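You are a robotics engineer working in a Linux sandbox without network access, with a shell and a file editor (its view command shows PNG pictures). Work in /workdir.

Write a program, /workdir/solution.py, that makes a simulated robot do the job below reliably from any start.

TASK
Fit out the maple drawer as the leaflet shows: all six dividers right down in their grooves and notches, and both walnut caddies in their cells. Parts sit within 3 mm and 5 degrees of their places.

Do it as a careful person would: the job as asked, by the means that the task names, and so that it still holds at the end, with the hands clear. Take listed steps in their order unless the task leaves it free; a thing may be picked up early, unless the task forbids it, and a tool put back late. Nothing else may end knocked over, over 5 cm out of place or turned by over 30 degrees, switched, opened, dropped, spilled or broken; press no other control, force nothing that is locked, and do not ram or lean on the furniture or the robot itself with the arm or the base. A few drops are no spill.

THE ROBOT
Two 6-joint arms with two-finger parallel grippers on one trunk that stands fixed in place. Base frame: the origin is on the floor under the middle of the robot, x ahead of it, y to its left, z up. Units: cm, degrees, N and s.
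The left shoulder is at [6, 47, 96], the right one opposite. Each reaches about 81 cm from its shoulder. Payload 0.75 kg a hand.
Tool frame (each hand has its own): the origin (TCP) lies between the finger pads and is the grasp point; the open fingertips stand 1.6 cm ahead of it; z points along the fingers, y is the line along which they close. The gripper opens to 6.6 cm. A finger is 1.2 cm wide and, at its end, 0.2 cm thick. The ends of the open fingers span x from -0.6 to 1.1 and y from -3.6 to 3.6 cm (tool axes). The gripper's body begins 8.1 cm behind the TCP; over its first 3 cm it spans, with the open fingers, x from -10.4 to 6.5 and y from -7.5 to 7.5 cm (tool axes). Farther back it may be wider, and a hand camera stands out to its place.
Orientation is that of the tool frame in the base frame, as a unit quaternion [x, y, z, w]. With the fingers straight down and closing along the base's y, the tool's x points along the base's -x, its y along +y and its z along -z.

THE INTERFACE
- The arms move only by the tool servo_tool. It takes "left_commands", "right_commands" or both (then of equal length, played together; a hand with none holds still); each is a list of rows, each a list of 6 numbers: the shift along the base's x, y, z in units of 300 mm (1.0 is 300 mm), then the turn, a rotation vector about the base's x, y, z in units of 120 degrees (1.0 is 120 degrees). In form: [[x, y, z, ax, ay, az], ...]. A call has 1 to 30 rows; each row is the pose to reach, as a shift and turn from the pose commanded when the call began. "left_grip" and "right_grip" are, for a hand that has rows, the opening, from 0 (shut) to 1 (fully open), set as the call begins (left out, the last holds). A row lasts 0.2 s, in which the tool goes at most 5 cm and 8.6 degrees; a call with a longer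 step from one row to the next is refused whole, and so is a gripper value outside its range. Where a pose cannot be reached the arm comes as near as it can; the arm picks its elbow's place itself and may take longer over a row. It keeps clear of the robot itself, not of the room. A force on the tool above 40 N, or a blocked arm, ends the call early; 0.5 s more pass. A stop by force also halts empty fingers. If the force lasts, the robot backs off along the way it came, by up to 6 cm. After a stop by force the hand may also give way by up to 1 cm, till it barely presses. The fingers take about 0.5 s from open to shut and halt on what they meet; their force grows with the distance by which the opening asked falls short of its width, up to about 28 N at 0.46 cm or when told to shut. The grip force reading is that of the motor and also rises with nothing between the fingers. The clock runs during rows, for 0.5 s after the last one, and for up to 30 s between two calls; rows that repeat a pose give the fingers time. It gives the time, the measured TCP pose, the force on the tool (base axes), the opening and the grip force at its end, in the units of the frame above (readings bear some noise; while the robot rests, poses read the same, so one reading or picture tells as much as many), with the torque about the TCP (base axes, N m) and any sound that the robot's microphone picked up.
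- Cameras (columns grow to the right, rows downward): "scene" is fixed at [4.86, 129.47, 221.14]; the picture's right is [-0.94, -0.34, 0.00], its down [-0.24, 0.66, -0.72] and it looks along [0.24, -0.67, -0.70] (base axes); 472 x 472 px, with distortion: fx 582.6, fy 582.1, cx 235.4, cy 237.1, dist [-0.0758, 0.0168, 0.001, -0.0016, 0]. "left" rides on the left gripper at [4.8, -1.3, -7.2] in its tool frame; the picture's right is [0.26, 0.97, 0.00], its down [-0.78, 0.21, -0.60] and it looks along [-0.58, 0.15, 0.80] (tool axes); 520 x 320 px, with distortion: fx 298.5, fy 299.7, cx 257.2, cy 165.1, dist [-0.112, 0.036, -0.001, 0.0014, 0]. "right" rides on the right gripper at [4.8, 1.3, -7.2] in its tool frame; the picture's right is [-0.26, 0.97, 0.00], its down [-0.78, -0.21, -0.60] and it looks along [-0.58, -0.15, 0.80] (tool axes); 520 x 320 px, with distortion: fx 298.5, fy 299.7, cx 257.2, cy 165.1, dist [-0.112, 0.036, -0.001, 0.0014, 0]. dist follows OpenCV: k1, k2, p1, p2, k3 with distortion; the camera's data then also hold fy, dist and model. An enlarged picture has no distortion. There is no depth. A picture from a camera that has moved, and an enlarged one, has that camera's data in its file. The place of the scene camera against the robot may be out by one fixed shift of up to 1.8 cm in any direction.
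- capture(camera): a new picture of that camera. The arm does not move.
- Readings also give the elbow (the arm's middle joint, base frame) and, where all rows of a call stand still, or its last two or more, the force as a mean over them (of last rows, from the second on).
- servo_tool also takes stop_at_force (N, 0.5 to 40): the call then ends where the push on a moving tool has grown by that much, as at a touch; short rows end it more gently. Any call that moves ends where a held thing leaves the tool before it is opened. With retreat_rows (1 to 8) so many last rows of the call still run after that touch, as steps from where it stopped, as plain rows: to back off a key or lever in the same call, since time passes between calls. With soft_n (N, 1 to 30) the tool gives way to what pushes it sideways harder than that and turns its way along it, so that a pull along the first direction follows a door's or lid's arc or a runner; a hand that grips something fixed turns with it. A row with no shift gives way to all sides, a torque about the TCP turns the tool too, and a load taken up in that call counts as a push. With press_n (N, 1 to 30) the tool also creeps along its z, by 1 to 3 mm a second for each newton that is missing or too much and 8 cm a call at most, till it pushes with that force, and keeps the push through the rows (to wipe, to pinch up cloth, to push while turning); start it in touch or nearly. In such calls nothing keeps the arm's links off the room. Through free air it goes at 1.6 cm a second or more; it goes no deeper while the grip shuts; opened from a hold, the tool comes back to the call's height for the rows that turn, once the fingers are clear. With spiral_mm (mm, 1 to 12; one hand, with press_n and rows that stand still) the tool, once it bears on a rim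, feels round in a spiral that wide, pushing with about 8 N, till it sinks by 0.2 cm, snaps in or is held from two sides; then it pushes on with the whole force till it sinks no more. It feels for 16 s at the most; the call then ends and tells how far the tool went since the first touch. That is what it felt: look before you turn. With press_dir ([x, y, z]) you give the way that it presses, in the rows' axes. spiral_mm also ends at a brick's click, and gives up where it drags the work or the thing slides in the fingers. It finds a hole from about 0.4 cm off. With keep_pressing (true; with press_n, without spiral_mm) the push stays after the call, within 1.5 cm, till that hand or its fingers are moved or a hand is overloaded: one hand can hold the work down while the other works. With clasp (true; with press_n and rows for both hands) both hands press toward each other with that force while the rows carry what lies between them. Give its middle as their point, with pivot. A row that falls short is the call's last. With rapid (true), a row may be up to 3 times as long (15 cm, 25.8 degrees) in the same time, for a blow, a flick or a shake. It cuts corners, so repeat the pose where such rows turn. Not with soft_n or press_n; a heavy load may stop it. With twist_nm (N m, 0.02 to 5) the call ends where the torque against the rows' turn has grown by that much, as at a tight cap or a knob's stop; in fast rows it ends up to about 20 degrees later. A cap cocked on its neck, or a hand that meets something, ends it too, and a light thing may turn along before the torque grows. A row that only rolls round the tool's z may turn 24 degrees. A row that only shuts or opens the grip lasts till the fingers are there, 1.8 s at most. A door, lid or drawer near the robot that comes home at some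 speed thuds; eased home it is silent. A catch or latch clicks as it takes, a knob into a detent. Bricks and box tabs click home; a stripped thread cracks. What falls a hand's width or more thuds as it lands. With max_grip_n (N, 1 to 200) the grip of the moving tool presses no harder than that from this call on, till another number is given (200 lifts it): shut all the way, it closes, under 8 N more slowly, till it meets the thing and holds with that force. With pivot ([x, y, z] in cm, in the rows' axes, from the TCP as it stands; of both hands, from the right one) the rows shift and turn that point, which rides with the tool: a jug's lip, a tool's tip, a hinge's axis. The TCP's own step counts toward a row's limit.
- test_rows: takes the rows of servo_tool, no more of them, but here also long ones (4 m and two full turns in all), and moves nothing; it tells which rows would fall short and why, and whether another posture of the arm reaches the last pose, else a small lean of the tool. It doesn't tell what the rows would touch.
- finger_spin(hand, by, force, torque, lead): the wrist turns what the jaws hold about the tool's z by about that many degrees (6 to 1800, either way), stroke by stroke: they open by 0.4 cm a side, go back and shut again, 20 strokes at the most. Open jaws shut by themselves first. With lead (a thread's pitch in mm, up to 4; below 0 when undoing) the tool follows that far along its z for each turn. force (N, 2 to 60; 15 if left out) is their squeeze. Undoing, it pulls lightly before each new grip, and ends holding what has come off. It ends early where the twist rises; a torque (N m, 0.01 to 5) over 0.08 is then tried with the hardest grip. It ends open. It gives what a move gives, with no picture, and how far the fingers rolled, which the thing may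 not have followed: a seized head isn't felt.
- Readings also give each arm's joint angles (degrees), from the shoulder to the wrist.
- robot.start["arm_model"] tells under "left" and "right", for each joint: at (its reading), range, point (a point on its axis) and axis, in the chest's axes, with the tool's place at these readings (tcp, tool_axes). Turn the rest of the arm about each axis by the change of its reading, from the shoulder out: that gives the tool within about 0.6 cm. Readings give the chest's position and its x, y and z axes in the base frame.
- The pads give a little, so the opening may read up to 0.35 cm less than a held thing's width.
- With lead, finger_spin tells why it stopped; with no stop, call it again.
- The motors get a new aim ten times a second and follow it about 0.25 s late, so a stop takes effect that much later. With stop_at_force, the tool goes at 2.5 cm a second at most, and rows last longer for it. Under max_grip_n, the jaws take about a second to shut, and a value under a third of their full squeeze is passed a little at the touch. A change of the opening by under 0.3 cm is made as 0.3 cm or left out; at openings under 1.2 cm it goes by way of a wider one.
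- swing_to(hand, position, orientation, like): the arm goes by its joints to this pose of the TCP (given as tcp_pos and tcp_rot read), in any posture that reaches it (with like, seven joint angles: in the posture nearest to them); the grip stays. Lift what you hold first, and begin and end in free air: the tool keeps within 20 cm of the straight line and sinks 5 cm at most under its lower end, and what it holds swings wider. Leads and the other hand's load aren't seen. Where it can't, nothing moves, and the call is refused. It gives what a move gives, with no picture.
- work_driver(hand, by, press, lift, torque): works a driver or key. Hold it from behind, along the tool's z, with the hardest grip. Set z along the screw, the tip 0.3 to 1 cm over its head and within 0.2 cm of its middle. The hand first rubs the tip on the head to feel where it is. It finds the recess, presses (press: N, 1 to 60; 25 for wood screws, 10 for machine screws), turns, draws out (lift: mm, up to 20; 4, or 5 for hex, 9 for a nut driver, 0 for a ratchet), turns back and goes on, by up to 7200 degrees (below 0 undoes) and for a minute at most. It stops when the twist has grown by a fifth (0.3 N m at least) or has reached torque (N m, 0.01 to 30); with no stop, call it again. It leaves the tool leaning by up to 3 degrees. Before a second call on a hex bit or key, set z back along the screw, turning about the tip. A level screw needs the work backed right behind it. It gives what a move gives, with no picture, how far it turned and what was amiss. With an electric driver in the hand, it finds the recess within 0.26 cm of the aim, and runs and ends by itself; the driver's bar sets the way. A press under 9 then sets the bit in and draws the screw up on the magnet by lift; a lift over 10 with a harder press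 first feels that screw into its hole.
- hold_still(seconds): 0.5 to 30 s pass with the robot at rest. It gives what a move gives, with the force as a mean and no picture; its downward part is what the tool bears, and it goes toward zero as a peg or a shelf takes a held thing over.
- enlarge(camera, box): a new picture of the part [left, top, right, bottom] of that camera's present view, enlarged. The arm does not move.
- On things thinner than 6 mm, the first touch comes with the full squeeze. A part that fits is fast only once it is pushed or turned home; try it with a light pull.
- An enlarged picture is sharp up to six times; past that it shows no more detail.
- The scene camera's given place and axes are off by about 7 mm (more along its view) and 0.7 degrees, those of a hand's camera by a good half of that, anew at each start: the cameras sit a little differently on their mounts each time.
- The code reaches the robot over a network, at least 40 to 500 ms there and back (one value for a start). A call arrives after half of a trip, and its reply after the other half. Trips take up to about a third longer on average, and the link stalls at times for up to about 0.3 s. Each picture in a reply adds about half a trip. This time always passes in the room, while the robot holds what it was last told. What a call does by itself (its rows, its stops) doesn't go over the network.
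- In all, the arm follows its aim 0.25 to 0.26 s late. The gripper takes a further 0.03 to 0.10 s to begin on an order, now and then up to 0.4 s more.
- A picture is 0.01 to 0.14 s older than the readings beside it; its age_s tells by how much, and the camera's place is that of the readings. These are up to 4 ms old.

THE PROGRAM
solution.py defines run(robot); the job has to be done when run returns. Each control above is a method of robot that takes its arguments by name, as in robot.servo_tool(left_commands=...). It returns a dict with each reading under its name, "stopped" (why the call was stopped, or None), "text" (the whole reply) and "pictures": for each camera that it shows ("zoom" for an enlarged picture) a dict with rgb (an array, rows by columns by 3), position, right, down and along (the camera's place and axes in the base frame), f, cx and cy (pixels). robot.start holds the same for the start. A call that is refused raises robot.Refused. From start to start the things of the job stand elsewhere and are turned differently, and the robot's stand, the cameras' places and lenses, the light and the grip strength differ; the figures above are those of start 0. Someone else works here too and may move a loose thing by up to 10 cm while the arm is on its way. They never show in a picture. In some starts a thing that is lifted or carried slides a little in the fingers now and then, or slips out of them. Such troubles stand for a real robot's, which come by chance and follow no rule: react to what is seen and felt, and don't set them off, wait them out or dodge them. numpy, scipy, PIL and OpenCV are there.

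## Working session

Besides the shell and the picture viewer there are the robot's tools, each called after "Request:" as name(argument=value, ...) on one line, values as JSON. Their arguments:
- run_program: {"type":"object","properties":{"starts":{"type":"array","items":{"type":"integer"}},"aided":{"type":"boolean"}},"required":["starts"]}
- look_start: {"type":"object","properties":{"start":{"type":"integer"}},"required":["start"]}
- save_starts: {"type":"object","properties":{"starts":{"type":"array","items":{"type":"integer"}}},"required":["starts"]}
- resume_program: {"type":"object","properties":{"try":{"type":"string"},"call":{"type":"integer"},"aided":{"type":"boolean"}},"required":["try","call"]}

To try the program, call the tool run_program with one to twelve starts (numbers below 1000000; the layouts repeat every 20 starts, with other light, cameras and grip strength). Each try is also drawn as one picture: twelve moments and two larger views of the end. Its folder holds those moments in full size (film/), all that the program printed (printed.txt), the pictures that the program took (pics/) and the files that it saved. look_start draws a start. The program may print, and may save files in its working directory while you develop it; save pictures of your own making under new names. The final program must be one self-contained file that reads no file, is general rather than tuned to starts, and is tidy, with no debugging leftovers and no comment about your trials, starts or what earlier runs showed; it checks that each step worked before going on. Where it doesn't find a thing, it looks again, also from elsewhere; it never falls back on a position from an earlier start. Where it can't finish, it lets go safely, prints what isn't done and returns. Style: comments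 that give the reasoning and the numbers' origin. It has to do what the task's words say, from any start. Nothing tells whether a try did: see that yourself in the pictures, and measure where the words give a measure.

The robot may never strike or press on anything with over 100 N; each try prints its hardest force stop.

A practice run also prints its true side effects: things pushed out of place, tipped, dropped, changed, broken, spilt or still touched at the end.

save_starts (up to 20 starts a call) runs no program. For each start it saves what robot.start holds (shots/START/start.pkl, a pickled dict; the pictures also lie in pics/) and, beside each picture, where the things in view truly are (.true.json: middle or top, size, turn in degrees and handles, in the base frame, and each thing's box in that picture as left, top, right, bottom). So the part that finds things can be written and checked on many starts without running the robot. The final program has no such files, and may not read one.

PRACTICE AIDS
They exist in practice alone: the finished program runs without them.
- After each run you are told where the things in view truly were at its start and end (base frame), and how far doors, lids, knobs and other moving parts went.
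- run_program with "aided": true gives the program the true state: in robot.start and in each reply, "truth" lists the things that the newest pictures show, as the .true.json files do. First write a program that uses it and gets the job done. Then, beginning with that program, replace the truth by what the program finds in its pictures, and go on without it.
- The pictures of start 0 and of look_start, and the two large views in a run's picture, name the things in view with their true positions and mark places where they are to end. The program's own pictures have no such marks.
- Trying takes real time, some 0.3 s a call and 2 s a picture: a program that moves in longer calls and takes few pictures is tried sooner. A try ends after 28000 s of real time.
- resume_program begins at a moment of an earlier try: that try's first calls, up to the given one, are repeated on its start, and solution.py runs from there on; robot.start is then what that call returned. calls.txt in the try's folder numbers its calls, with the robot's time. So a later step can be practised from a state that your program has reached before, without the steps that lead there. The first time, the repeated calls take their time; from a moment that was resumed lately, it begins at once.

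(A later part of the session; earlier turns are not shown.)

```bash
cd /workdir; cat src/p5_room.py src/p6_setup.py
```

```text
# ---------------------------------------------------------------- the workplace

# Space kept free for things that are not modelled, as boxes (pose, low, high). On the
# board: the table, cloths up to 13 cm high beside it, and the leaflet, which leans back
# behind it. On the robot's base: its own deck.
KEEP_OUT = [(pose(), (-25, -99, -9), (60, 99, -BOARD)),
            (pose(), (-25, -99, 0), (60, -47, 13)), (pose(), (-25, 51, 0), (60, 99, 8)),
            (pose(rot(Y, 31 * DEG), (17, 0, -BOARD)), (0, -32, 0), (30, 32, 36))]
DECK = (pose(), (-40, -99, 0), (17, 99, 89))


def box_distance(balls, boxes):
    """The least distance from any ball to any box (pose, low, high)."""
    poses, low, high = boxes
    local = balls[:, :3] @ poses[:, :3, :3] - poses[:, None, :3, 3] @ poses[:, :3, :3]
    outside = np.maximum(low[:, None] - local, local - high[:, None])
    return (norm(np.maximum(outside, 0)) + np.minimum(outside.max(2), 0) - balls[:, 3]).min()


def ball_distance(some, others):
    return (norm(some[:, None, :3] - others[:, :3]) - some[:, 3:] - others[:, 3]).min()


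def part_balls(shape, T, spacing=2.4):
    axes = [np.linspace(a + 0.3, b - 0.3, int((b - a - 0.6) / spacing + 1.9)) for a, b in zip(shape.low, shape.high)]
    points = apply(T, list(itertools.product(*axes)))
    return np.c_[points, np.full(len(points), 0.3)]


class Workplace:
    """The robot and the kit as they are believed to be: looking at them, and moving among them."""

    def __init__(self, robot):
        self.robot, self.belief, self.rng = robot, Belief(), np.random.default_rng(0)
        belief = self.belief
        self.arms = []
        self.arms += [Arm(robot, name, belief, self.arms) for name in ('left', 'right')]
        for arm in self.arms:
            arm.aim_at(arm.q)
        self.scene = Frame(belief, None, camera_pose(robot.start['pictures']['scene']), spread(1.3, 0.7))
        # Until it is found, the kit is somewhere on the table between the arms.
        self.board = Body(belief, 'board', None, pose(p=(43, 0, TABLE + BOARD)), spread((10, 12, 0.3), (0.1, 0.1, 5)))
        # Cleats and racks leave the drawer and the dividers a little play.
        self.drawer = Body(belief, 'drawer', self.board, pose(), spread((0.08, 0.08, 0.01), (0.03, 0.03, 0.2)))
        self.dividers = [Body(belief, name, self.board, pose(p=(0, y, 0)), spread((0.15, 0.04, 0.01), (1, 0.03, 0.2)))
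                         for name, y, _ in RACKS]
        self.caddies = [Body(belief, 'caddy', self.board, pose(p=(0, 40, 0)), np.zeros(6)) for _ in range(2)]
        self.parts = self.dividers + self.caddies
        self.known = [self.board, self.drawer] + self.dividers      # the caddies join when found

    def other(self, arm):
        return self.arms[arm is self.arms[0]]

    # Keeping clear.

    def boxes(self, without=()):
        """Boxes to keep clear of. While a part is missing, it might stand anywhere."""
        boxes = [(T, *box) for body in self.known if body not in without
                 for T in [body.pose()] for box in body.shape.boxes]
        boxes += [DECK] + [(self.board.pose() @ T, low, high) for T, low, high in KEEP_OUT]
        if any(part not in self.known for part in self.parts):
            boxes.append((self.board.pose(), (-25, -99, 0), (60, 99, 8)))
        return [np.array(column, float) for column in zip(*boxes)]

    def balls(self, arm, q=None):
        """Balls that fill an arm and what it holds."""
        if not arm.held:
            return arm.balls(q)
        T = arm.tool_at(arm.q if q is None else q) @ arm.held.local
        return np.r_[arm.balls(q), part_balls(arm.held.shape, T)]

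    def clearance_of(self, arm):
        """A function that tells how far the arm, at given angles, is from everything else.
        The other arm counts as 2.5 cm nearer, since the robot shuns it by its own rules."""
        boxes, other = self.boxes(without=[arm.held]), self.balls(self.other(arm))

        def clearance(q):
            balls = self.balls(arm, q)
            return min(box_distance(balls, boxes), ball_distance(balls, other) - 2.5)
        return clearance

    def margin(self, arm):
        """Clearance wanted on the way: 2 cm for lag and cut corners, and the arm's doubt."""
        return 2 + min(np.sqrt(np.trace(arm.tool.doubt_against(self.drawer)[:3, :3])), 5)

    def route(self, arm, goal):
        """Angles to go through, or None. Ends that lie closer than the margin lower it."""
        clearance = self.clearance_of(arm)
        need = min(self.margin(arm), clearance(arm.q) - 0.4, clearance(goal) - 0.4)

        def free(route):
            return all(clearance(q) >= need for a, b in zip([arm.q] + route, route)
                       for q in self.rng.permutation(np.linspace(a, b, int(norm(b - a) / (4 * DEG)) + 3)))

        def routes():
            yield [goal]
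            for height in (4, 8, 14):
                up, over = (arm.angles_for(raised(arm.tool_at(q), height)) for q in (arm.q, goal))
                yield from ([up, goal], [over, goal], [up, over, goal])
            for wide in np.linspace(5, 30, 60) * DEG:
                via = (arm.q + goal) / 2 + wide * self.rng.normal(size=6) * [1, 0.6, 0.6, 0.5, 0.5, 1.5]
                yield [arm.angles_for(arm.tool_at(via)), goal]
            yield [self.home(arm), goal]
        return next((r for r in routes() if all(q is not None for q in r) and free(r)), None)

    @staticmethod
    def home(arm):
        """High in front of its own shoulder, out of the other arm's way."""
        return arm.angles_for(pose(DOWN, arm.shoulder + (26, 0, 12)))

    def go(self, arm, goal):
        """Take an arm to these angles, sending the other one home if it is in the way."""
        for _ in range(3 if goal is not None else 0):
            route, other = self.route(arm, goal), self.other(arm)
            if route is None or ball_distance(self.balls(arm, goal), self.balls(other)) < 4:
                away = self.route(other, self.home(other))
                if away:
                    other.travel(away)
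                route = self.route(arm, goal)
            if route and arm.travel(route):
                return
        raise Trouble(f'the {arm.name} arm found no free way')

    # Looking.

    def view(self, arm=None, picture=None):
        """The view of an arm's camera, or else the scene camera's; with a picture, or as planned."""
        lens = picture or self.robot.start['pictures'][arm.name if arm else 'scene']
        view = View(arm.hand if arm else self.scene, arm.mount if arm else pose(),
                    lens['f'], (lens['cx'], lens['cy']), lens['rgb'].shape[1::-1])
        others = np.concatenate([a.balls() for a in self.arms if a is not arm])
        if arm:
            roots = [FINGER[1] + 2.1 * (FINGER[0] - FINGER[1]), FINGER[2] + 2.1 * (FINGER[3] - FINGER[2])]
            finger = np.r_[FINGER[1:3], roots] + [0, (arm.opening - OPEN) / 2, 0]
            for side in (-1, 1):
                view.hidden |= view.outline(apply(arm.tool.pose(), finger * [1, side, 1]))
        if picture:     # near where the robot should be, its grey tells just where it is
            view.develop(picture['rgb'])
            view.hidden |= view.grey & (grown(view.hidden, 30) | view.discs(others, 3) | (arm is None))
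        else:
            view.hidden |= view.discs(others)
        view.hidden = grown(view.hidden, 3)
        return view

    def photograph(self, arm=None, points=None):
        """A new picture, enlarged to show these points and a little more."""
        name = arm.name if arm else 'scene'
        whole, lens = self.view(arm), self.robot.start['pictures'][name]
        low, high = np.zeros(2), whole.size
        if points is not None:
            ideal = (whole.project(points)[0] - whole.centre) / whole.f
            r2 = np.minimum((ideal ** 2).sum(1, keepdims=True), 1.2)
            pixel = ideal * (1 + lens['dist'][0] * r2 + lens['dist'][1] * r2 ** 2) * whole.f + whole.centre
            half = np.maximum(np.ptp(pixel, axis=0) / 2 + 8, whole.size / 10)     # at most five times
            middle = np.clip((pixel.min(0) + pixel.max(0)) / 2, 20, whole.size - 20)
            low, high = np.maximum(middle - half, 0), np.minimum(middle + half, whole.size)
        picture = self.robot.enlarge(camera=name, box=[int(a) for a in (*low, *high)])['pictures']['zoom']
        if arm:
            arm.read_camera(picture)
        return self.view(arm, picture)

    def blur(self, view, body):
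        """By how many pixels a body may lie off in a view."""
        C, corners = body.doubt_against(view.frame), body.shape.corners
        worst = max(np.trace(A @ C @ A.T) for A in (np.c_[np.eye(3), -skew(p)] for p in corners))
        return np.sqrt(worst) / view.pixel_size(body.pose()[:3, 3])

    def evidence(self, view, group):
        """+1 where a pixel has the group's colour, -0.7 where not; 0 where the robot hides
        it or another thing accounts for the colour."""
        wood = group[0].shape.wood
        evidence = (1.7 * view.colours[wood] - 0.7) * ~view.hidden
        for body in self.known:
            if body.shape.wood == wood and body not in group:
                evidence[grown(view.outline(apply(body.pose(), body.shape.corners)), 2) & (evidence > 0)] = 0
        return evidence

    def seek(self, view, leader, group, tries=2000):
        """Put the correction on trial that lays a rigid group of parts on its colour."""
        view.refresh()
        boxes = [apply(body.pose_in(leader), hull) for body in group for hull in body.shape.hulls]
        change, _ = search([(view, self.evidence(view, group))], leader.pose(), boxes,
                           leader.doubt_against(view.frame), tries)
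        goal = leader.pose_in(view.frame) @ step(change)
        for _ in range(3):
            self.belief.explain(leader.motion_against(view.frame), unstep(inv(leader.pose_in(view.frame)) @ goal))

    def fit(self, view, wanted):
        """Fit the wanted bodies, leaving out those whose edges are not where they should be."""
        start = self.belief.x.copy()
        H, found = fit_edges(self.belief, view, self.known, wanted)
        shown = [body for body in wanted if found[body][1] >= 8]
        good = [body for body in shown if found[body][0] > FOUND]
        if good and good != shown:
            self.belief.x = start
            H = fit_edges(self.belief, view, self.known, [b for b in wanted if b in good or b not in shown])[0]
        return H, found, good

    def examine(self, view, subject=None):
        """Correct the belief by a picture. Gives the bodies that it shows where they are now
        believed to be. Where edges could be mistaken for others, colour finds the way first."""
        wanted, belief, trials = self.known[1:], self.belief, []
        standing = [d for d in self.dividers if d in self.known and d.parent in (self.board, self.drawer)]
        kit_vague = self.blur(view, self.drawer) > 8
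        subject_vague = subject is not None and self.blur(view, subject) > 4
        for by_colour in (False, True) if kit_vague or subject_vague else (False,):
            belief.x[:] = 0
            if by_colour and kit_vague and standing:
                self.seek(view, self.board, standing, 5000)
            if by_colour and subject_vague:
                self.seek(view, subject, [subject])
            H, found, good = self.fit(view, wanted)
            merit = sum((share - 0.4) * count for share, count in found.values())
            trials.append((merit, belief.x.copy(), H, found, good))
        merit, belief.x, H, view.found, good = max(trials, key=lambda trial: trial[0])
        if not good or merit < (40 if kit_vague else 0):
            belief.x[:], good = 0, []
        belief.accept(H * bool(good))
        view.refresh()
        return good

    def viewpoints(self, arm, target, distances, count):
        """Angles, clear of everything, from which an arm's camera has the target in the upper
        middle of its picture, which the open fingers leave free."""
        clearance, margin = self.clearance_of(arm), self.margin(arm)
        for _ in range(60 * count):
            heading, roll = self.rng.uniform(-np.pi, np.pi, 2)
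            sight = rot(Z, heading) @ rot(Y, self.rng.uniform(115, 178) * DEG) @ rot(Z, roll)
            camera = pose(sight @ rot(X, -17 * DEG), target - sight[:, Z] * self.rng.uniform(*distances))
            q = arm.angles_for(camera @ inv(arm.mount) @ arm.tool.local)
            if q is not None and abs(q[3]) < 80 * DEG and abs(q[5]) < 150 * DEG and clearance(q) > margin + 1:
                yield q
                count -= 1
                if not count:
                    return

    def planned_view(self, arm, q):
        """The view that an arm's camera would have at the angles q."""
        now, arm.links.q = arm.q, q
        view = self.view(arm)
        arm.links.q = now
        return view.pin(self.drawer)


FOUND = 0.5     # a body counts as seen where this share of its plain edge points is matched


class Survey(Workplace):
    """Finding the kit, and calibrating the arms and cameras on it."""

    def find_kit(self):
        """The scene camera tells roughly where the kit is, by the pattern of red dividers."""
        for arm in self.arms:
            self.go(arm, self.home(arm))
        self.seek(self.photograph(), self.board, self.dividers, 12000)
        self.belief.accept(0 * self.belief.P)
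        self.board.reset(None, self.board.local, spread((1.5, 1.5, 0.3), (0.1, 0.1, 1.5)))
        return self.examine(self.photograph(None, apply(self.board.pose(), self.board.shape.corners)))

    def find_fingers(self, arm, views):
        """Locate the fingers against the camera. They are the one thing that is dark in every view."""
        light = np.log(np.max([view.rgb.mean(2) for view in views], 0) + 10)
        t = np.linspace(0.1, 0.9, 12)[:, None, None]
        lines = np.stack([FINGER[:-1], FINGER[1:]], 1)
        lines = np.r_[lines, lines[:, ::-1] * [1, -1, 1]]      # the finger lies to the left of each line
        points, along = lines[:, 0] + t * (lines[:, 1] - lines[:, 0]), unit(lines[:, 1] - lines[:, 0])
        view, shift = views[0], np.zeros(3)
        view.refresh()
        for width in (24, 16, 10, 6, 3, 2, 1, 1):
            shifts = shift + np.r_[np.zeros((1, 3)), 0.02 * width * self.rng.normal(size=(600, 3))]
            pixel, ahead = (view.project(apply(arm.hand.pose(), p + shifts[:, None, None]))[0]
                            for p in (points, points + 0.01 * along))
            across = unit(ahead - pixel)[..., ::-1] * [-1, 1]
            contrast = 0
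            for offset in np.array([-1, -0.5, 0.5, 1]) * width:
                u, v = (pixel + offset * across).reshape(len(shifts), -1, 2).astype(np.float32).transpose(2, 0, 1)
                contrast += np.sign(offset) * cv2.remap(light, u, v, cv2.INTER_LINEAR, borderMode=cv2.BORDER_REPLICATE)
            shift = shifts[np.minimum(contrast, 2).sum(1).argmax()]
        arm.tool.local = pose(p=shift)

    def calibrate(self, arm):
        """Look at the kit from postures that differ much, first from afar."""
        visited, views = [], []
        for _ in range(16):
            first = len(views) < 2
            side = 0 if first else 10 * np.sign(arm.shoulder[Y]) * (len(views) % 2)
            target = apply(self.drawer.pose(), (0, side, 4))
            options = list(self.viewpoints(arm, target, (42, 55) if first else (22, 42), 24))
            shown = np.array([len(Edges(self.planned_view(arm, q), self.known, self.dividers if first else
                                        [self.drawer], 12).owner) for q in options])
            novelty = [min([norm((q - v) * [1.5, 1.5, 1.5, 1, 1, 0.7]) for v in visited] + [1.5]) for q in options]
            if not options:
                continue
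            visited.append(options[np.argmax(shown ** (2 if first else 0.7) * novelty)])
            self.go(arm, visited[-1])
            view = self.photograph(arm)
            if self.examine(view):
                views.append(view)
            if len(views) == 7:
                self.find_fingers(arm, views)
                return self.go(arm, self.home(arm))
        raise Trouble(f'the {arm.name} camera does not find the drawer')

    def look_at(self, target, earlier):
        """A steep picture of a place from a free hand, from another side than the earlier views."""
        options = []
        for arm in self.arms:
            for q in () if arm.held else self.viewpoints(arm, target, (28, 42), 12):
                view = self.planned_view(arm, q)
                sight = unit(target - view.T[:3, 3])
                novelty = min([norm(sight - unit(target - v.T[:3, 3])) for v in earlier] + [0.7])
                blocked = view.discs(self.other(arm).balls()).mean()
                options.append((sight[Z] - novelty + 2 * blocked + 0.05 * norm(q - arm.q), arm, q))
        if not options:
            raise Trouble('no camera gets to look there')
        _, arm, q = min(options, key=lambda option: option[0])
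        self.go(arm, q)
        return self.photograph(arm)

    def locate(self, *parts):
        """Find parts anew, in the neighbourhood of where they were last believed to be: by
        their colour in several views at once, and then by their edges in two of these."""
        self.known = [body for body in self.known if body not in parts]
        last = {part: part.pose_in(self.drawer)[:3, 3] * [1, 1, 0] for part in parts}
        views = []
        for attempt in range(6):
            missing = [part for part in parts if part not in self.known]
            if not missing:
                return
            target = apply(self.drawer.pose(), last[missing[0]] + (0, 0, 3))
            if not views:
                views.append(self.photograph(None, target + 20 * np.r_[np.eye(3), -np.eye(3)] * [1, 1, 0.3]))
            for _ in range(1 if attempt else 2):
                view = self.look_at(target + 2 * attempt * self.rng.normal(size=3) * [1, 1, 0], views)
                self.examine(view)
                views.append(view.pin(self.drawer))
            for part in missing:
                self.recognise(part, last[part], views)
        if any(part not in self.known for part in parts):
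            raise Trouble(f'a {parts[0].name} is nowhere to be seen')

    def recognise(self, part, near, views):
        looks = [(view, self.evidence(view, [part])) for view in views]
        T = self.drawer.pose() @ pose(p=near)
        for sigma in (spread((8, 8, 0.3), (1, 1, 50)), spread((1, 1, 0.6), (8, 8, 12))):
            change, area = search(looks, T, part.shape.hulls, np.diag(sigma ** 2), 6000)
            T = T @ step(change)
        part.reset(self.drawer, inv(self.drawer.pose()) @ T, spread(0.3, 3))
        self.known.append(part)
        print('   colour', area, unstep(part.pose()) * [1, 1, 1, 57.3, 57.3, 57.3])  # dbg
        if sum(part in self.examine(view) for view in views) < 2:
            self.known.remove(part)
        part.loosen(spread(0.15, 1))
        print('   edges', part in self.known, unstep(part.pose()) * [1, 1, 1, 57.3, 57.3, 57.3])  # dbg
```

```bash
cd /workdir; cat src/p7_plan.py src/p8_fit.py src/p9_job.py
```

```text
# ---------------------------------------------------------------- planning

AJAR = 2.6      # the opening with which the fingers pass a plate: 9 mm to spare on each side
LIFT = 8.6      # this far above its place, a part clears the drawer's rim by over 2 cm
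HALF_TURN = pose(rot(Z, np.pi))


@functools.lru_cache(maxsize=None)
def grasps(shape):
    """Costs and tool poses, in a part's axes, for pinching its upright plate from above.
    Leaning along the plate gains reach. Off the middle, the part may turn in the fingers."""
    solid = np.tile(np.eye(4), (len(shape.boxes), 1, 1)), shape.boxes[:, 0], shape.boxes[:, 1]
    pad = np.array([[x, 0, z, 0] for x in (-0.4, 0.45, 1.3) for z in (0, 1.4)])
    found = []
    for along, lean, flip in itertools.product(np.arange(-9, 9.1, 0.75), range(-40, 41, 5), (0, np.pi)):
        # The middle of the pads, 4 mm off the tool's axis, comes 1 cm below the top edge.
        G = pose(rot(Y, lean * DEG) @ rot(Z, flip) @ DOWN, (along, 0, shape.high[Z] - 1)) @ pose(p=(-0.4, 0, 0))
        if (box_distance(moved(G, np.r_[finger_balls(AJAR), HAND_BALLS]), solid) > 0.4
                and all(box_distance(point[None], solid) < 0 for point in moved(G, pad))):
            found.append(((along / 4) ** 2 + (lean / 28) ** 2, G))
    return found


def strain(arm, T):
    """How near to a straight elbow, a straight wrist or a limit the arm is between T and above it."""
    cost = 0
    for height in (LIFT, 0):
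        q = arm.angles_for(raised(T, height))
        if q is None:
            return np.inf
        bends = np.array([q[2] - arm.links.crank, q[4]]) / DEG
        cost += (np.maximum(38 - bends, 0) ** 2).sum() / 150 + (q[3] / 2) ** 2 + (q[5] / 2.8) ** 8
    return cost


class Planner(Survey):
    """Choosing hands and grasps. Neither arm reaches everything, so a part may have to be
    stood down in the drawer's middle by one hand and taken on by the other."""

    def crowding(self, arm, T, boxes):
        room = min(box_distance(arm.balls(arm.angles_for(raised(T, height)), AJAR), boxes) for height in (0, LIFT))
        return (max(1.2 - room, 0) / 0.5) ** 2 if room > 0.35 else np.inf

    def leg(self, part, start, goals):
        """The cheapest (cost, arm, grasp, goal) for one move; poses are in the drawer's axes."""
        K, boxes, options = self.drawer.pose(), self.boxes(without=[part]), []
        for arm, (cost, G) in itertools.product(self.arms, grasps(part.shape)):
            cost += strain(arm, K @ start @ G)
            if cost < np.inf:
                options += [(cost + strain(arm, K @ goal @ G), arm, G, goal) for goal in goals]
        best = np.inf, None, None, None
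        for cost, arm, G, goal in sorted(options, key=lambda option: option[0]):
            if cost >= best[0]:
                break
            cost += self.crowding(arm, K @ start @ G, boxes) + self.crowding(arm, K @ goal @ G, boxes)
            if cost < best[0]:
                best = cost, arm, G, goal
        return best

    def stands(self, part):
        """Where a part can stand for a while, with a cost where that is tight: a divider on
        the floor of a lane or cell, a caddy on top of a crossing."""
        if part.name == 'caddy':
            spots = itertools.product((FRONT_RAIL, BACK_RAIL), (-INNER, INNER), [FLOOR + TALL])
        else:
            spots = itertools.product(((FRONT_RAIL + WALL - HALF_X) / 2, (FRONT_RAIL + BACK_RAIL) / 2), [0], [FLOOR])
        boxes = self.boxes(without=[part])
        for spot, turn in itertools.product(spots, range(0, 360, 10)):
            P = pose(rot(Z, turn * DEG), spot)
            room = box_distance(part_balls(part.shape, self.drawer.pose() @ raised(P, 1), 0.6), boxes)
            if room > 0.4:
                yield 3 * max(1 - room, 0), P

    def plan(self, part, goals):
        """The next move towards one of the goals, with the cost of all the way."""
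        start = part.pose_in(self.drawer)
        best = self.leg(part, start, goals)
        if best[0] > RELAY:
            onward = [(tight + self.leg(part, stand, goals)[0], stand) for tight, stand in self.stands(part)]
            for rest, stand in sorted(onward, key=lambda option: option[0]):
                if RELAY + rest >= best[0]:
                    break
                cost, *move = self.leg(part, start, [stand])
                if RELAY + rest + cost < best[0]:
                    best = RELAY + rest + cost, *move
        return best


RELAY = 6.0     # the cost of a second move: about that of a grasp 10 cm off the middle


# ---------------------------------------------------------------- handling

class Astray(Trouble):
    """A part is not where it was believed to be."""


class Handler(Planner):
    """Taking a part, watching it with the other hand's camera, and letting it go."""

    def around(self, part):
        corners = apply(part.pose(), part.shape.corners * [1.15, 1.15, 1])
        return np.r_[corners, corners - (0, 0, 3)]

    def take(self, arm, part, grasp):
        def over(height):
            return raised(part.pose() @ grasp, height)

        self.go(arm, arm.angles_for(over(LIFT)))
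        for height in (LIFT, 3.4):      # someone may have moved it meanwhile
            if height < LIFT:
                arm.line(over(height), 0.9)
            part.loosen(spread(0.05, 0.2))
            if not any(part in self.examine(self.photograph(arm), part) for _ in range(2)):
                raise Astray(f'the {part.name} is not where it was')
        arm.grip(AJAR)
        if not arm.line(over(0), 0.5, stop_at_force=15):
            raise Astray(f'the fingers met something above the {part.name}')
        arm.grip(0)
        print('   opening', arm.opening, gap(arm.tool.pose(), over(0)) * [10, 10, 10, 57, 57, 57])  # dbg
        # The pads set the plate's plane. Within it, the pose is as good as the approach was.
        start = over(0)
        part.reset(arm.tool, inv(grasp), np.zeros(6))
        part.loosen(spread((0.25, 0.02, 0.25), (0.3, 1.5, 0.3)), grasp)
        arm.held = part
        self.check_grip(arm)
        arm.line(raised(start, 2), 0.4, free=False)
        arm.line(raised(start, LIFT), 0.9)
        self.check_grip(arm)

    @staticmethod
    def check_grip(arm):
        """Plates of 6 and 8 mm read about 1 mm thinner between the pads."""
        if not 0.3 < arm.opening < 1.0:
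            raise Astray(f'the {arm.held.name} is not in the fingers')

    def station(self, arm, place):
        """Send the other arm to where its camera tells most about the held part."""
        watcher, part, K = self.other(arm), arm.held, self.drawer.pose()
        lowered = self.balls(arm, arm.angles_for(self.carry_to(arm, place), 0))
        prior = np.diag(spread(0.3, 1.5) ** -2)
        ends = [np.c_[np.eye(3), -skew(corner)] for corner in part.shape.corners]

        def doubt(q):
            view = self.planned_view(watcher, q)
            edges = Edges(view, self.known, [part], 5)
            C = np.linalg.inv(prior + edges.slope.T * edges.precision(view) @ edges.slope)
            return sum(np.trace(A @ C @ A.T) for A in ends)

        size = part.shape.high[X]
        options = [q for q in self.viewpoints(watcher, apply(K @ place, (0, 0, 6)), (18 + size / 2, 32 + size / 2), 60)
                   if ball_distance(watcher.balls(q), lowered) > 6]
        for q in sorted(options, key=doubt)[:5]:
            route = self.route(watcher, q)
            if route and watcher.travel(route):
                return

    def watch(self, arm):
        """Measure the held part against the drawer. It turns easily in the fingers, and the
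        arm bends under a push. Gives the part's pose in the drawer's axes."""
        part = arm.held
        arm.hand.loosen(0.5 * arm.WANDER)
        for slip in (1, 5, 12, 12):
            self.check_grip(arm)
            if slip > 5:
                self.station(arm, part.pose_in(self.drawer))
            part.loosen(slip * spread((0.1, 0.005, 0.1), (0.05, 1.2, 0.05)), inv(part.local))
            views = (self.photograph(camera, self.around(part)) for camera in (self.other(arm), None))
            if sum(part in self.examine(view, part) for view in views):
                return part.pose_in(self.drawer)
        raise Trouble(f'the {part.name} is not seen in the fingers')

    def carry_to(self, arm, P):
        """The tool's pose that puts the held part at P, given in the drawer's axes."""
        return self.drawer.pose() @ P @ inv(arm.held.local)

    def bring(self, arm, above, place):
        """Carry the held part to a pose above its place, and have a first look at it there."""
        self.go(arm, arm.angles_for(self.carry_to(arm, above)))
        self.check_grip(arm)
        self.station(arm, place)
        self.watch(arm)

    def set_down(self, arm, place):
        self.bring(arm, raised(place, RIM + 2.8 - place[Z, 3]), place)
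        for height in (0.7, -0.15):
            arm.line(self.carry_to(arm, raised(place, height)), 0.5, free=height > 0, stop_at_force=20)
            P = self.watch(arm)
            print('   stand', height, gap(P, place) * [10, 10, 10, 57, 57, 57])  # dbg

    def let_go(self, arm):
        """Open a little, as the fingers may stand close to a wall, and rise before opening fully."""
        if arm.held:
            arm.held.reset(self.drawer, arm.held.pose_in(self.drawer), spread(0.15, 1.0))
        arm.held = None
        arm.grip(max(AJAR, arm.opening))
        start = arm.tool.pose()
        for height, pace in ((3.5, 0.5), (7.5, 1.0)):
            if arm.angles_for(raised(start, height), 3 * DEG) is not None:
                arm.line(raised(start, height), pace)
        arm.grip(OPEN)

    def confirm(self, arm, part):
        """See where a part has come to rest."""
        views = (self.photograph(camera, self.around(part) if camera is not arm else None)
                 for camera in (self.other(arm), None, arm))
        if not sum(part in self.examine(view, part) for view in views):
            raise Astray(f'the {part.name} is not where it was left')


class Insertion:
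    """The way of a held part into its place. Grooves and notches have lead-ins at their sides,
    but lengthwise there is half a millimetre of play, which is finer than the arm moves. So one
    end goes in first, 2 mm short of its groove's back, and is eased against that; then the rest
    follows. A stage that failed is taken back and done again.

    Poses are told by the depths of the two bottom corners below the rim, the leading one first,
    by the shift towards the leading end, and by how far the other end is swung aside."""

    def __init__(self, handler, arm, goal):
        self.handler, self.arm, self.part, self.goal = handler, arm, arm.held, goal
        if self.part.name == 'caddy':       # it leads against the back wall, while still above the dividers
            ahead, self.tilt, self.play, self.dip = goal[X, X] > 0, 0.0, 0.15, 0.42
        elif self.part.name == 'short divider':     # only its front end has a groove
            ahead, self.tilt, self.play, self.dip = False, 0.0, 0.05, 0.5
        else:                               # pushed down nearer to the leading end, it cannot wedge
            ahead, self.tilt, self.play, self.dip = inv(self.part.local)[X, 3] > 0, 1.1, 0.05, 0.55
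        self.half, self.turn = self.part.shape.high[X], pose() if ahead else HALF_TURN
        self.mouth = goal @ self.turn @ pose(p=(self.half, 0, RIM - FLOOR))     # the leading corner at the rim

    def pose(self, first, second, shift=0.0, aside=0.0):
        R = rot(Z, -aside / (2 * self.half)) @ rot(Y, (first - second) / (2 * self.half))
        return self.mouth @ pose(R, (shift, 0, -first)) @ pose(p=(-self.half, 0, 0)) @ self.turn

    def state(self):
        """The shift, and the sideways offsets and depths of both corners, as now believed."""
        P = inv(self.mouth) @ self.part.pose_in(self.handler.drawer) @ self.turn
        x, y, z = apply(P, [(self.half, 0, 0), (-self.half, 0, 0)]).T
        return x[0], y, -z

    def move(self, first, second, shift=0.0, aside=0.0, pace=0.3, look=True):
        T = self.handler.carry_to(self.arm, self.pose(first, second, shift, aside))
        self.arm.line(T, pace, free=first < 0, stop_at_force=20)
        before = self.state()  # dbg
        if look:
            self.handler.watch(self.arm)
        self.handler.note(self.arm, (first, second, shift, aside), before, self.state() if look else None)  # dbg
        return self.state()

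    def engage(self):
        """From just above the rim, dip the leading corner in."""
        short = self.play - 0.22
        for _ in range(3):
            shift, offsets, _ = self.move(-0.55, -0.55 - self.tilt, short, pace=0.4)
            if max(abs(shift - short), abs(offsets[0])) < 0.18:
                break
        shift, _, depths = self.move(self.dip, self.dip - self.tilt, short)
        return depths[0] > self.dip / 2 and shift > self.play - GROOVE + 0.02

    def ease(self, first, second):
        """Lead it against the groove's back. The joints stick, so the aim may have to go beyond
        that; too far beyond, the other end swings aside. Gives the aim that did it, or None."""
        aim = np.array([self.play + 0.04, 0])
        for _ in range(5):
            shift, offsets, _ = self.move(first, second, *aim, look=False)
            miss = np.array([min(shift - self.play + 0.03, 0), offsets[1]])
            if miss[0] > -0.03 and abs(miss[1]) < (0.15 if self.part.name == 'caddy' else 0.1):
                return aim
            aim -= np.clip(miss * [1, 0.6], -0.1, 0.1)
            if aim[0] > self.play + 0.3:
                break
        return None

    def enter(self):
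        """Get both ends in, to below the dividers' tops, which are 0.8 under the rim."""
        if not self.engage():
            return False
        for _ in range(2):
            aim = self.ease(self.dip, self.dip - self.tilt)
            if aim is None:
                return False
            if not self.tilt or self.move(0.6, 0.7, *aim)[2].min() > 0.25:
                return self.move(1.7, 1.7, aim[0] - 0.04, pace=0.4)[2].min() > 1.1
        return False

    def cross(self):
        """Pass the depth of 3.4, where the notches' ends meet. No second groove lines a short
        divider up for that, so it stays against the back of its first."""
        lead = self.play + 0.05 if self.part.name == 'short divider' else 0.0
        for _ in range(3):
            if self.move(4.3, 4.3, lead, pace=0.4)[2].min() > 3.85:
                return True
            self.move(2.7, 2.7, lead)
            aim = self.ease(2.7, 2.7)
            lead = lead if aim is None else aim[0]
        return False

    def seat(self):
        """Go down to the floor, aiming 1.5 mm deeper for the arm's lag. Nothing centres a
        caddy, which has 3 mm of play to either side, so that is steered by sight."""
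        place = self.goal
        for _ in range(4 if self.part.name == 'caddy' else 0):
            self.arm.line(self.handler.carry_to(self.arm, raised(place, 0.45)), free=False, stop_at_force=20)
            miss = gap(self.handler.watch(self.arm), self.goal)[:3] * [1, 1, 0]
            print('   centre', miss * 10)  # dbg
            if norm(miss) < 0.1:
                break
            place = pose(p=-0.6 * miss) @ place
        for deeper in (0.15, 0.3, 0.45):
            self.arm.line(self.handler.carry_to(self.arm, raised(place, -deeper)), free=False, stop_at_force=20)
            self.handler.watch(self.arm)
            self.handler.note(self.arm, (5.8 + deeper, 5.8 + deeper, 0, 0), self.state(), self.state())  # dbg
            if self.state()[2].min() > RIM - FLOOR - 0.2:
                return True
        return False

    def run(self):
        self.handler.bring(self.arm, self.pose(-2.8, -2.8 - self.tilt), self.goal)
        if not any(self.enter() and self.cross() and self.seat() for _ in range(10)):
            raise Trouble(f'the {self.part.name} does not go in')


# ---------------------------------------------------------------- the job

def places():
    """Where each part belongs, in the leaflet's order. Rails and caddies fit either way round."""
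    def both_ways(P):
        return [P, P @ HALF_TURN]
    return ([both_ways(pose(rot(Z, np.pi / 2), (x, 0, FLOOR))) for x in (BACK_RAIL, FRONT_RAIL)]
            + [[pose(p=(x, side * y, FLOOR))] for x, y in ((0, INNER), (SHORT_AT, OUTER)) for side in (1, -1)]
            + [both_ways(pose(p=(CELL[X], side * CELL[Y], FLOOR))) for side in (-1, 1)])


class Fitter(Handler):
    """The job from beginning to end."""

    def seated(self, part, goals):
        """The task allows 3 mm and 5 degrees; a quarter of that is kept for errors of sight."""
        misses = [gap(part.pose_in(self.drawer) @ pose(p=(0, 0, TALL / 2)), goal @ pose(p=(0, 0, TALL / 2)))
                  for goal in goals]
        return part in self.known and any(norm(miss[:3]) < 0.225 and norm(miss[3:]) < 3.75 * DEG for miss in misses)

    def fit_in(self, part, goals):
        for _ in range(8):
            if self.seated(part, goals):
                return
            cost, arm, grasp, place = self.plan(part, goals)
            if arm is None:
                raise Trouble(f'no hand reaches the {part.name}')
            print(part.name, f'cost {cost:.1f}', arm.name, grasp[:3, 3], place[:3, 3], len(self.robot.calls))  # dbg
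            try:
                self.take(arm, part, grasp)
                if any(place is goal for goal in goals):
                    Insertion(self, arm, place).run()
                else:
                    self.set_down(arm, place)
                self.let_go(arm)
                self.confirm(arm, part)
                print('   left at', gap(part.pose_in(self.drawer), place) * [10, 10, 10, 57, 57, 57])  # dbg
            except Astray as trouble:
                print(f'Looking again: {trouble}.')
                self.let_go(arm)
                self.locate(part)
        if not self.seated(part, goals):
            raise Trouble(f'the {part.name} does not stay in its place')
```

```bash
cd /workdir; cat dev/rec.py dev/e6.py dev/ed.py dev/t25.py dev/t9.py dev/mont.py; ls runs | tail -30
```

```text
# ---- development only
import pickle, os, time
class Recorder:
    def __init__(s,robot):
        s._r=robot; s.Refused=robot.Refused; s.start=robot.start; s.calls=[]
    def __getattr__(s,name):
        f=getattr(s._r,name)
        def call(**kw):
            r=f(**kw); s.calls.append((name,kw,r)); return r
        return call
    def save(s): pickle.dump(dict(start=s.start,calls=s.calls),open('log.pkl','wb'))
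np.set_printoptions(precision=2,suppress=True,linewidth=200)
def draw(view,sc=2):
    im=np.clip(view.rgb,0,255).astype(np.uint8); im[view.hidden]=im[view.hidden]//2+np.array([0,0,70],np.uint8)
    im=cv2.resize(im,None,fx=sc,fy=sc,interpolation=cv2.INTER_CUBIC)
    return im
def overlay(w,view,sc=2):
    im=draw(view,sc); e=Edges(view,w.known,w.known[1:],5)
    for p in e.pixel: cv2.circle(im,tuple(np.round((p+.5)*sc-.5).astype(int)),1,(0,255,0),-1)
    return im
_examine=Workplace.examine
DEV=dict(n=0,save=True,dir='.')
def examine(self,view,subject=None,**kw):
    t=time.process_time(); b=self.blur(view,self.drawer); good=_examine(self,view,subject,**kw); DEV['n']+=1
    cam='scene' if view.frame is self.scene else ([a.name for a in self.arms if a.hand is view.frame]+['pinned'])[0]
    print(f"  look {DEV['n']} call {len(getattr(self.robot,'calls',[]))} {cam} f{view.f:.0f} blur {b:.0f}",' '.join(f"{k.name[:3]}{'' if k in good else '!'}:{a:.2f}/{n}" for k,(a,n) in view.found.items() if n),f'{time.process_time()-t:.1f}s')
    if DEV['save']: cv2.imwrite(f"{DEV['dir']}/v{DEV['n']:03d}.jpg",overlay(self,view)[...,::-1])
    return good
Workplace.examine=examine
def truth_of(robot,name,near):
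    tr=[c[2]['truth'] for c in robot.calls[-6:] if c[2].get('truth')]
    key={'two-notch divider':'two-notch'}.get(name,name)
    ts=[t for t in (tr[-1] if tr else []) if key in t['name']]
    if not ts: return ''
    t=min(ts,key=lambda t:norm(np.array(t['centre'])-near)); return f"{t['centre']} {t['yaw']} {t['tilt']} {t['foot_top_z']}"
def note(self,arm,target,before,after):
    f=lambda e:'s%5.1f y%5.1f%5.1f d%5.1f%5.1f'%(10*e[0],*10*e[1],*10*e[2]); G=inv(arm.held.local)
    print('@  %5.1f%5.1f%5.1f%5.1f |'%tuple(10*np.array(target)),f(before),'->',f(after) if after else '',f'lean {np.arctan2(G[0,2],-G[2,2])/DEG:.1f}',G[[0,2],3],truth_of(self.robot,arm.held.name,arm.held.pose()[:3,3]) if after else '')
Fitter.note=note
class Saver(pickle.Pickler):
    def persistent_id(s,o):
        if isinstance(o,Recorder): return 'robot'
        if isinstance(o,type) and globals().get(o.__name__) is o: return 'class:'+o.__name__
        if isinstance(o,Shape): return 'shape:'+[k for k,v in SHAPES.items() if v is o][0]
def checkpoint(w,tag):
    Saver(open(f'state_{tag}.pkl','wb')).dump((w,len(w.robot.calls)+DEV.get('base',0),{k:v for k,v in w.robot.start.items()})); print('checkpoint',tag,'at call',len(w.robot.calls)+DEV.get('base',0))
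def restore(path,robot):
    class L(pickle.Unpickler):
        def persistent_load(s,k): return robot if k=='robot' else globals()[k[6:]] if k.startswith('class:') else SHAPES[k[6:]]
    w,n,start=L(open(path,'rb')).load(); DEV['base']=n; now=robot.start; robot.start=start
    return w,now
class End(BaseException): pass
class Replay:
    Refused=RuntimeError
    def __init__(s,path): L=pickle.load(open(path,'rb')); s.start=L['start']; s.log=L['calls']; s.n=0
    def __getattr__(s,name):
        def call(**kw):
            if s.n>=len(s.log): raise End
            n,k,r=s.log[s.n]; s.n+=1
            assert n==name and k.keys()==kw.keys(),(s.n,n,name,k.keys(),kw.keys())
            return r
        return call
def run(robot):
    rec=Recorder(robot)
    try: main(rec)
    except Trouble as t:
        import traceback; traceback.print_exc(); print('TROUBLE',t)
    finally: rec.save()
def main(robot):
    w=Fitter(robot); print('kit',w.find_kit()!=[],unstep(w.board.pose()))
    for a in w.arms: w.calibrate(a)
    w.locate(*w.caddies)
    goals=places()
    for k in range(8):
        checkpoint(w,k)
        if k==6: w.parts[6:]=sorted(w.caddies,key=lambda c:w.plan(c,goals[6])[0])
        w.fit_in(w.parts[k],goals[k])
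    for a in w.arms: w.go(a,w.home(a)); print(a.lags/DEG)
def sub(f,a,b):
    f='/workdir/src/'+f; s=open(f).read(); assert s.count(a)==1,(f,a,s.count(a)); open(f,'w').write(s.replace(a,b))
def between(f,a,b,new):
    f='/workdir/src/'+f; s=open(f).read(); i=s.index(a); j=s.index(b,i) if b else len(s); open(f,'w').write(s[:i]+new+s[j:])
from full import *
import sys
class R: 
    start=None; calls=[]
def load(path):
    r=R(); w,_=restore(path,r); return w
if __name__=='__main__':
  for run in ('013_start20','013_start32'):
    w=load(f'../runs/{run}/state_0.pkl'); K=w.drawer.pose(); part=w.parts[0]
    print(run,unstep(K))
    for arm in w.arms:
        print(arm.name,'zeros',arm.links.zeros/DEG,'lim',(arm.links.limits/DEG).round().tolist(),arm.links.lengths,arm.links.crank/DEG)
        for along in (6,7.5,9,10.5,12,13):
            row=[]
            for lean in (30,35,40,45,50,55,60):
                best=None
                for s in (1,-1):
                  for flip in (0,np.pi):
                    G=pose(rot(Y,s*lean*DEG)@rot(Z,flip)@DOWN,(s*along,0,4))@pose(p=(-0.4,0,0))
                    T=K@places()[0][0]@G
                    qs=[arm.angles_for(raised(T,h),-20*DEG) for h in (0,LIFT)]
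                    if all(q is not None for q in qs):
                        b=(min(min(q[2],q[2]+arm.links.zeros[2])-arm.links.crank for q in qs)/DEG,min(min(q[4],q[4]+arm.links.zeros[4]) for q in qs)/DEG)
                        if best is None or b>best: best=b
                row.append('%3.0f/%3.0f'%best if best else '   -   ')
            print('  ',along,*row)
from full import *
import json
from mont import montage
class Fake:
    def __init__(s,d): s.start=d; s.calls=[]
    def swing_to(s,**k): return s.start
def undist(pic):
    K=np.array([[pic['f'],0,pic['cx']],[0,pic['fy'],pic['cy']],[0,0,1]]); K2=K.copy(); K2[1,1]=K[0,0]
    return dict(pic,rgb=cv2.undistort(pic['rgb'],K,np.array(pic['dist']),None,K2))
if __name__=='__main__':
  DEV['save']=False; ims=[]
  for s in range(20):
    d=pickle.load(open(f'../shots/{s}/start.pkl','rb')); w=Survey(Fake(d))
    tr=[t for t in json.load(open(f'../shots/{s}/pics/000_scene.true.json'))['things'] if t['name']=='maple drawer'][0]['centre']
    v=w.view(None,undist(d['pictures']['scene'])); t=time.time()
    w.seek(v,w.board,w.dividers,12000); w.belief.accept(0*w.belief.P)
    print(s,unstep(w.board.pose())*[1,1,1,57,57,57]-[tr[0],tr[1],75.2,0,0,0],round(time.time()-t,1))
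    w.board.reset(None,w.board.local,spread((1.5,1.5,.3),(.1,.1,1.5))); w.examine(v)
    for a in w.arms:
        v=w.view(a,undist(d['pictures'][a.name])); g=w.examine(v); w.find_fingers(a,[v]); print('     tool',a.tool.local[:3,3])
        if s<6: ims.append(overlay(w,w.view(a,undist(d['pictures'][a.name])),1))
  montage(ims,3,'../pics/m.png')
import sys,numpy as np
from PIL import Image, ImageDraw
def montage(ims,cols,out,labels=None):
    ims=[Image.fromarray(i) if isinstance(i,np.ndarray) else i for i in ims]
    w=max(i.width for i in ims); h=max(i.height for i in ims)
    W=Image.new('RGB',(w*cols,h*((len(ims)+cols-1)//cols)))
    d=ImageDraw.Draw(W)
    for k,i in enumerate(ims):
        W.paste(i,((k%cols)*w,(k//cols)*h))
        d.text(((k%cols)*w+3,(k//cols)*h+3),str(labels[k] if labels else k),fill=(255,255,0))
    W.save(out)
if __name__=='__main__':
    montage([Image.open(f) for f in sys.argv[3:]],int(sys.argv[1]),sys.argv[2],[f.split('/')[-1] for f in sys.argv[3:]])
002_start1
003_start0
004_start3
005_start3
006_start12
006_start3
006_start6
007_start3
007_start7
008_start14
008_start3
008_start7
009_start4
010_start15
010_start4
010_start5
011_start1
011_start4
012_start1
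012_start4
013_start20
013_start26
013_start27
013_start31
013_start32
013_start37
```

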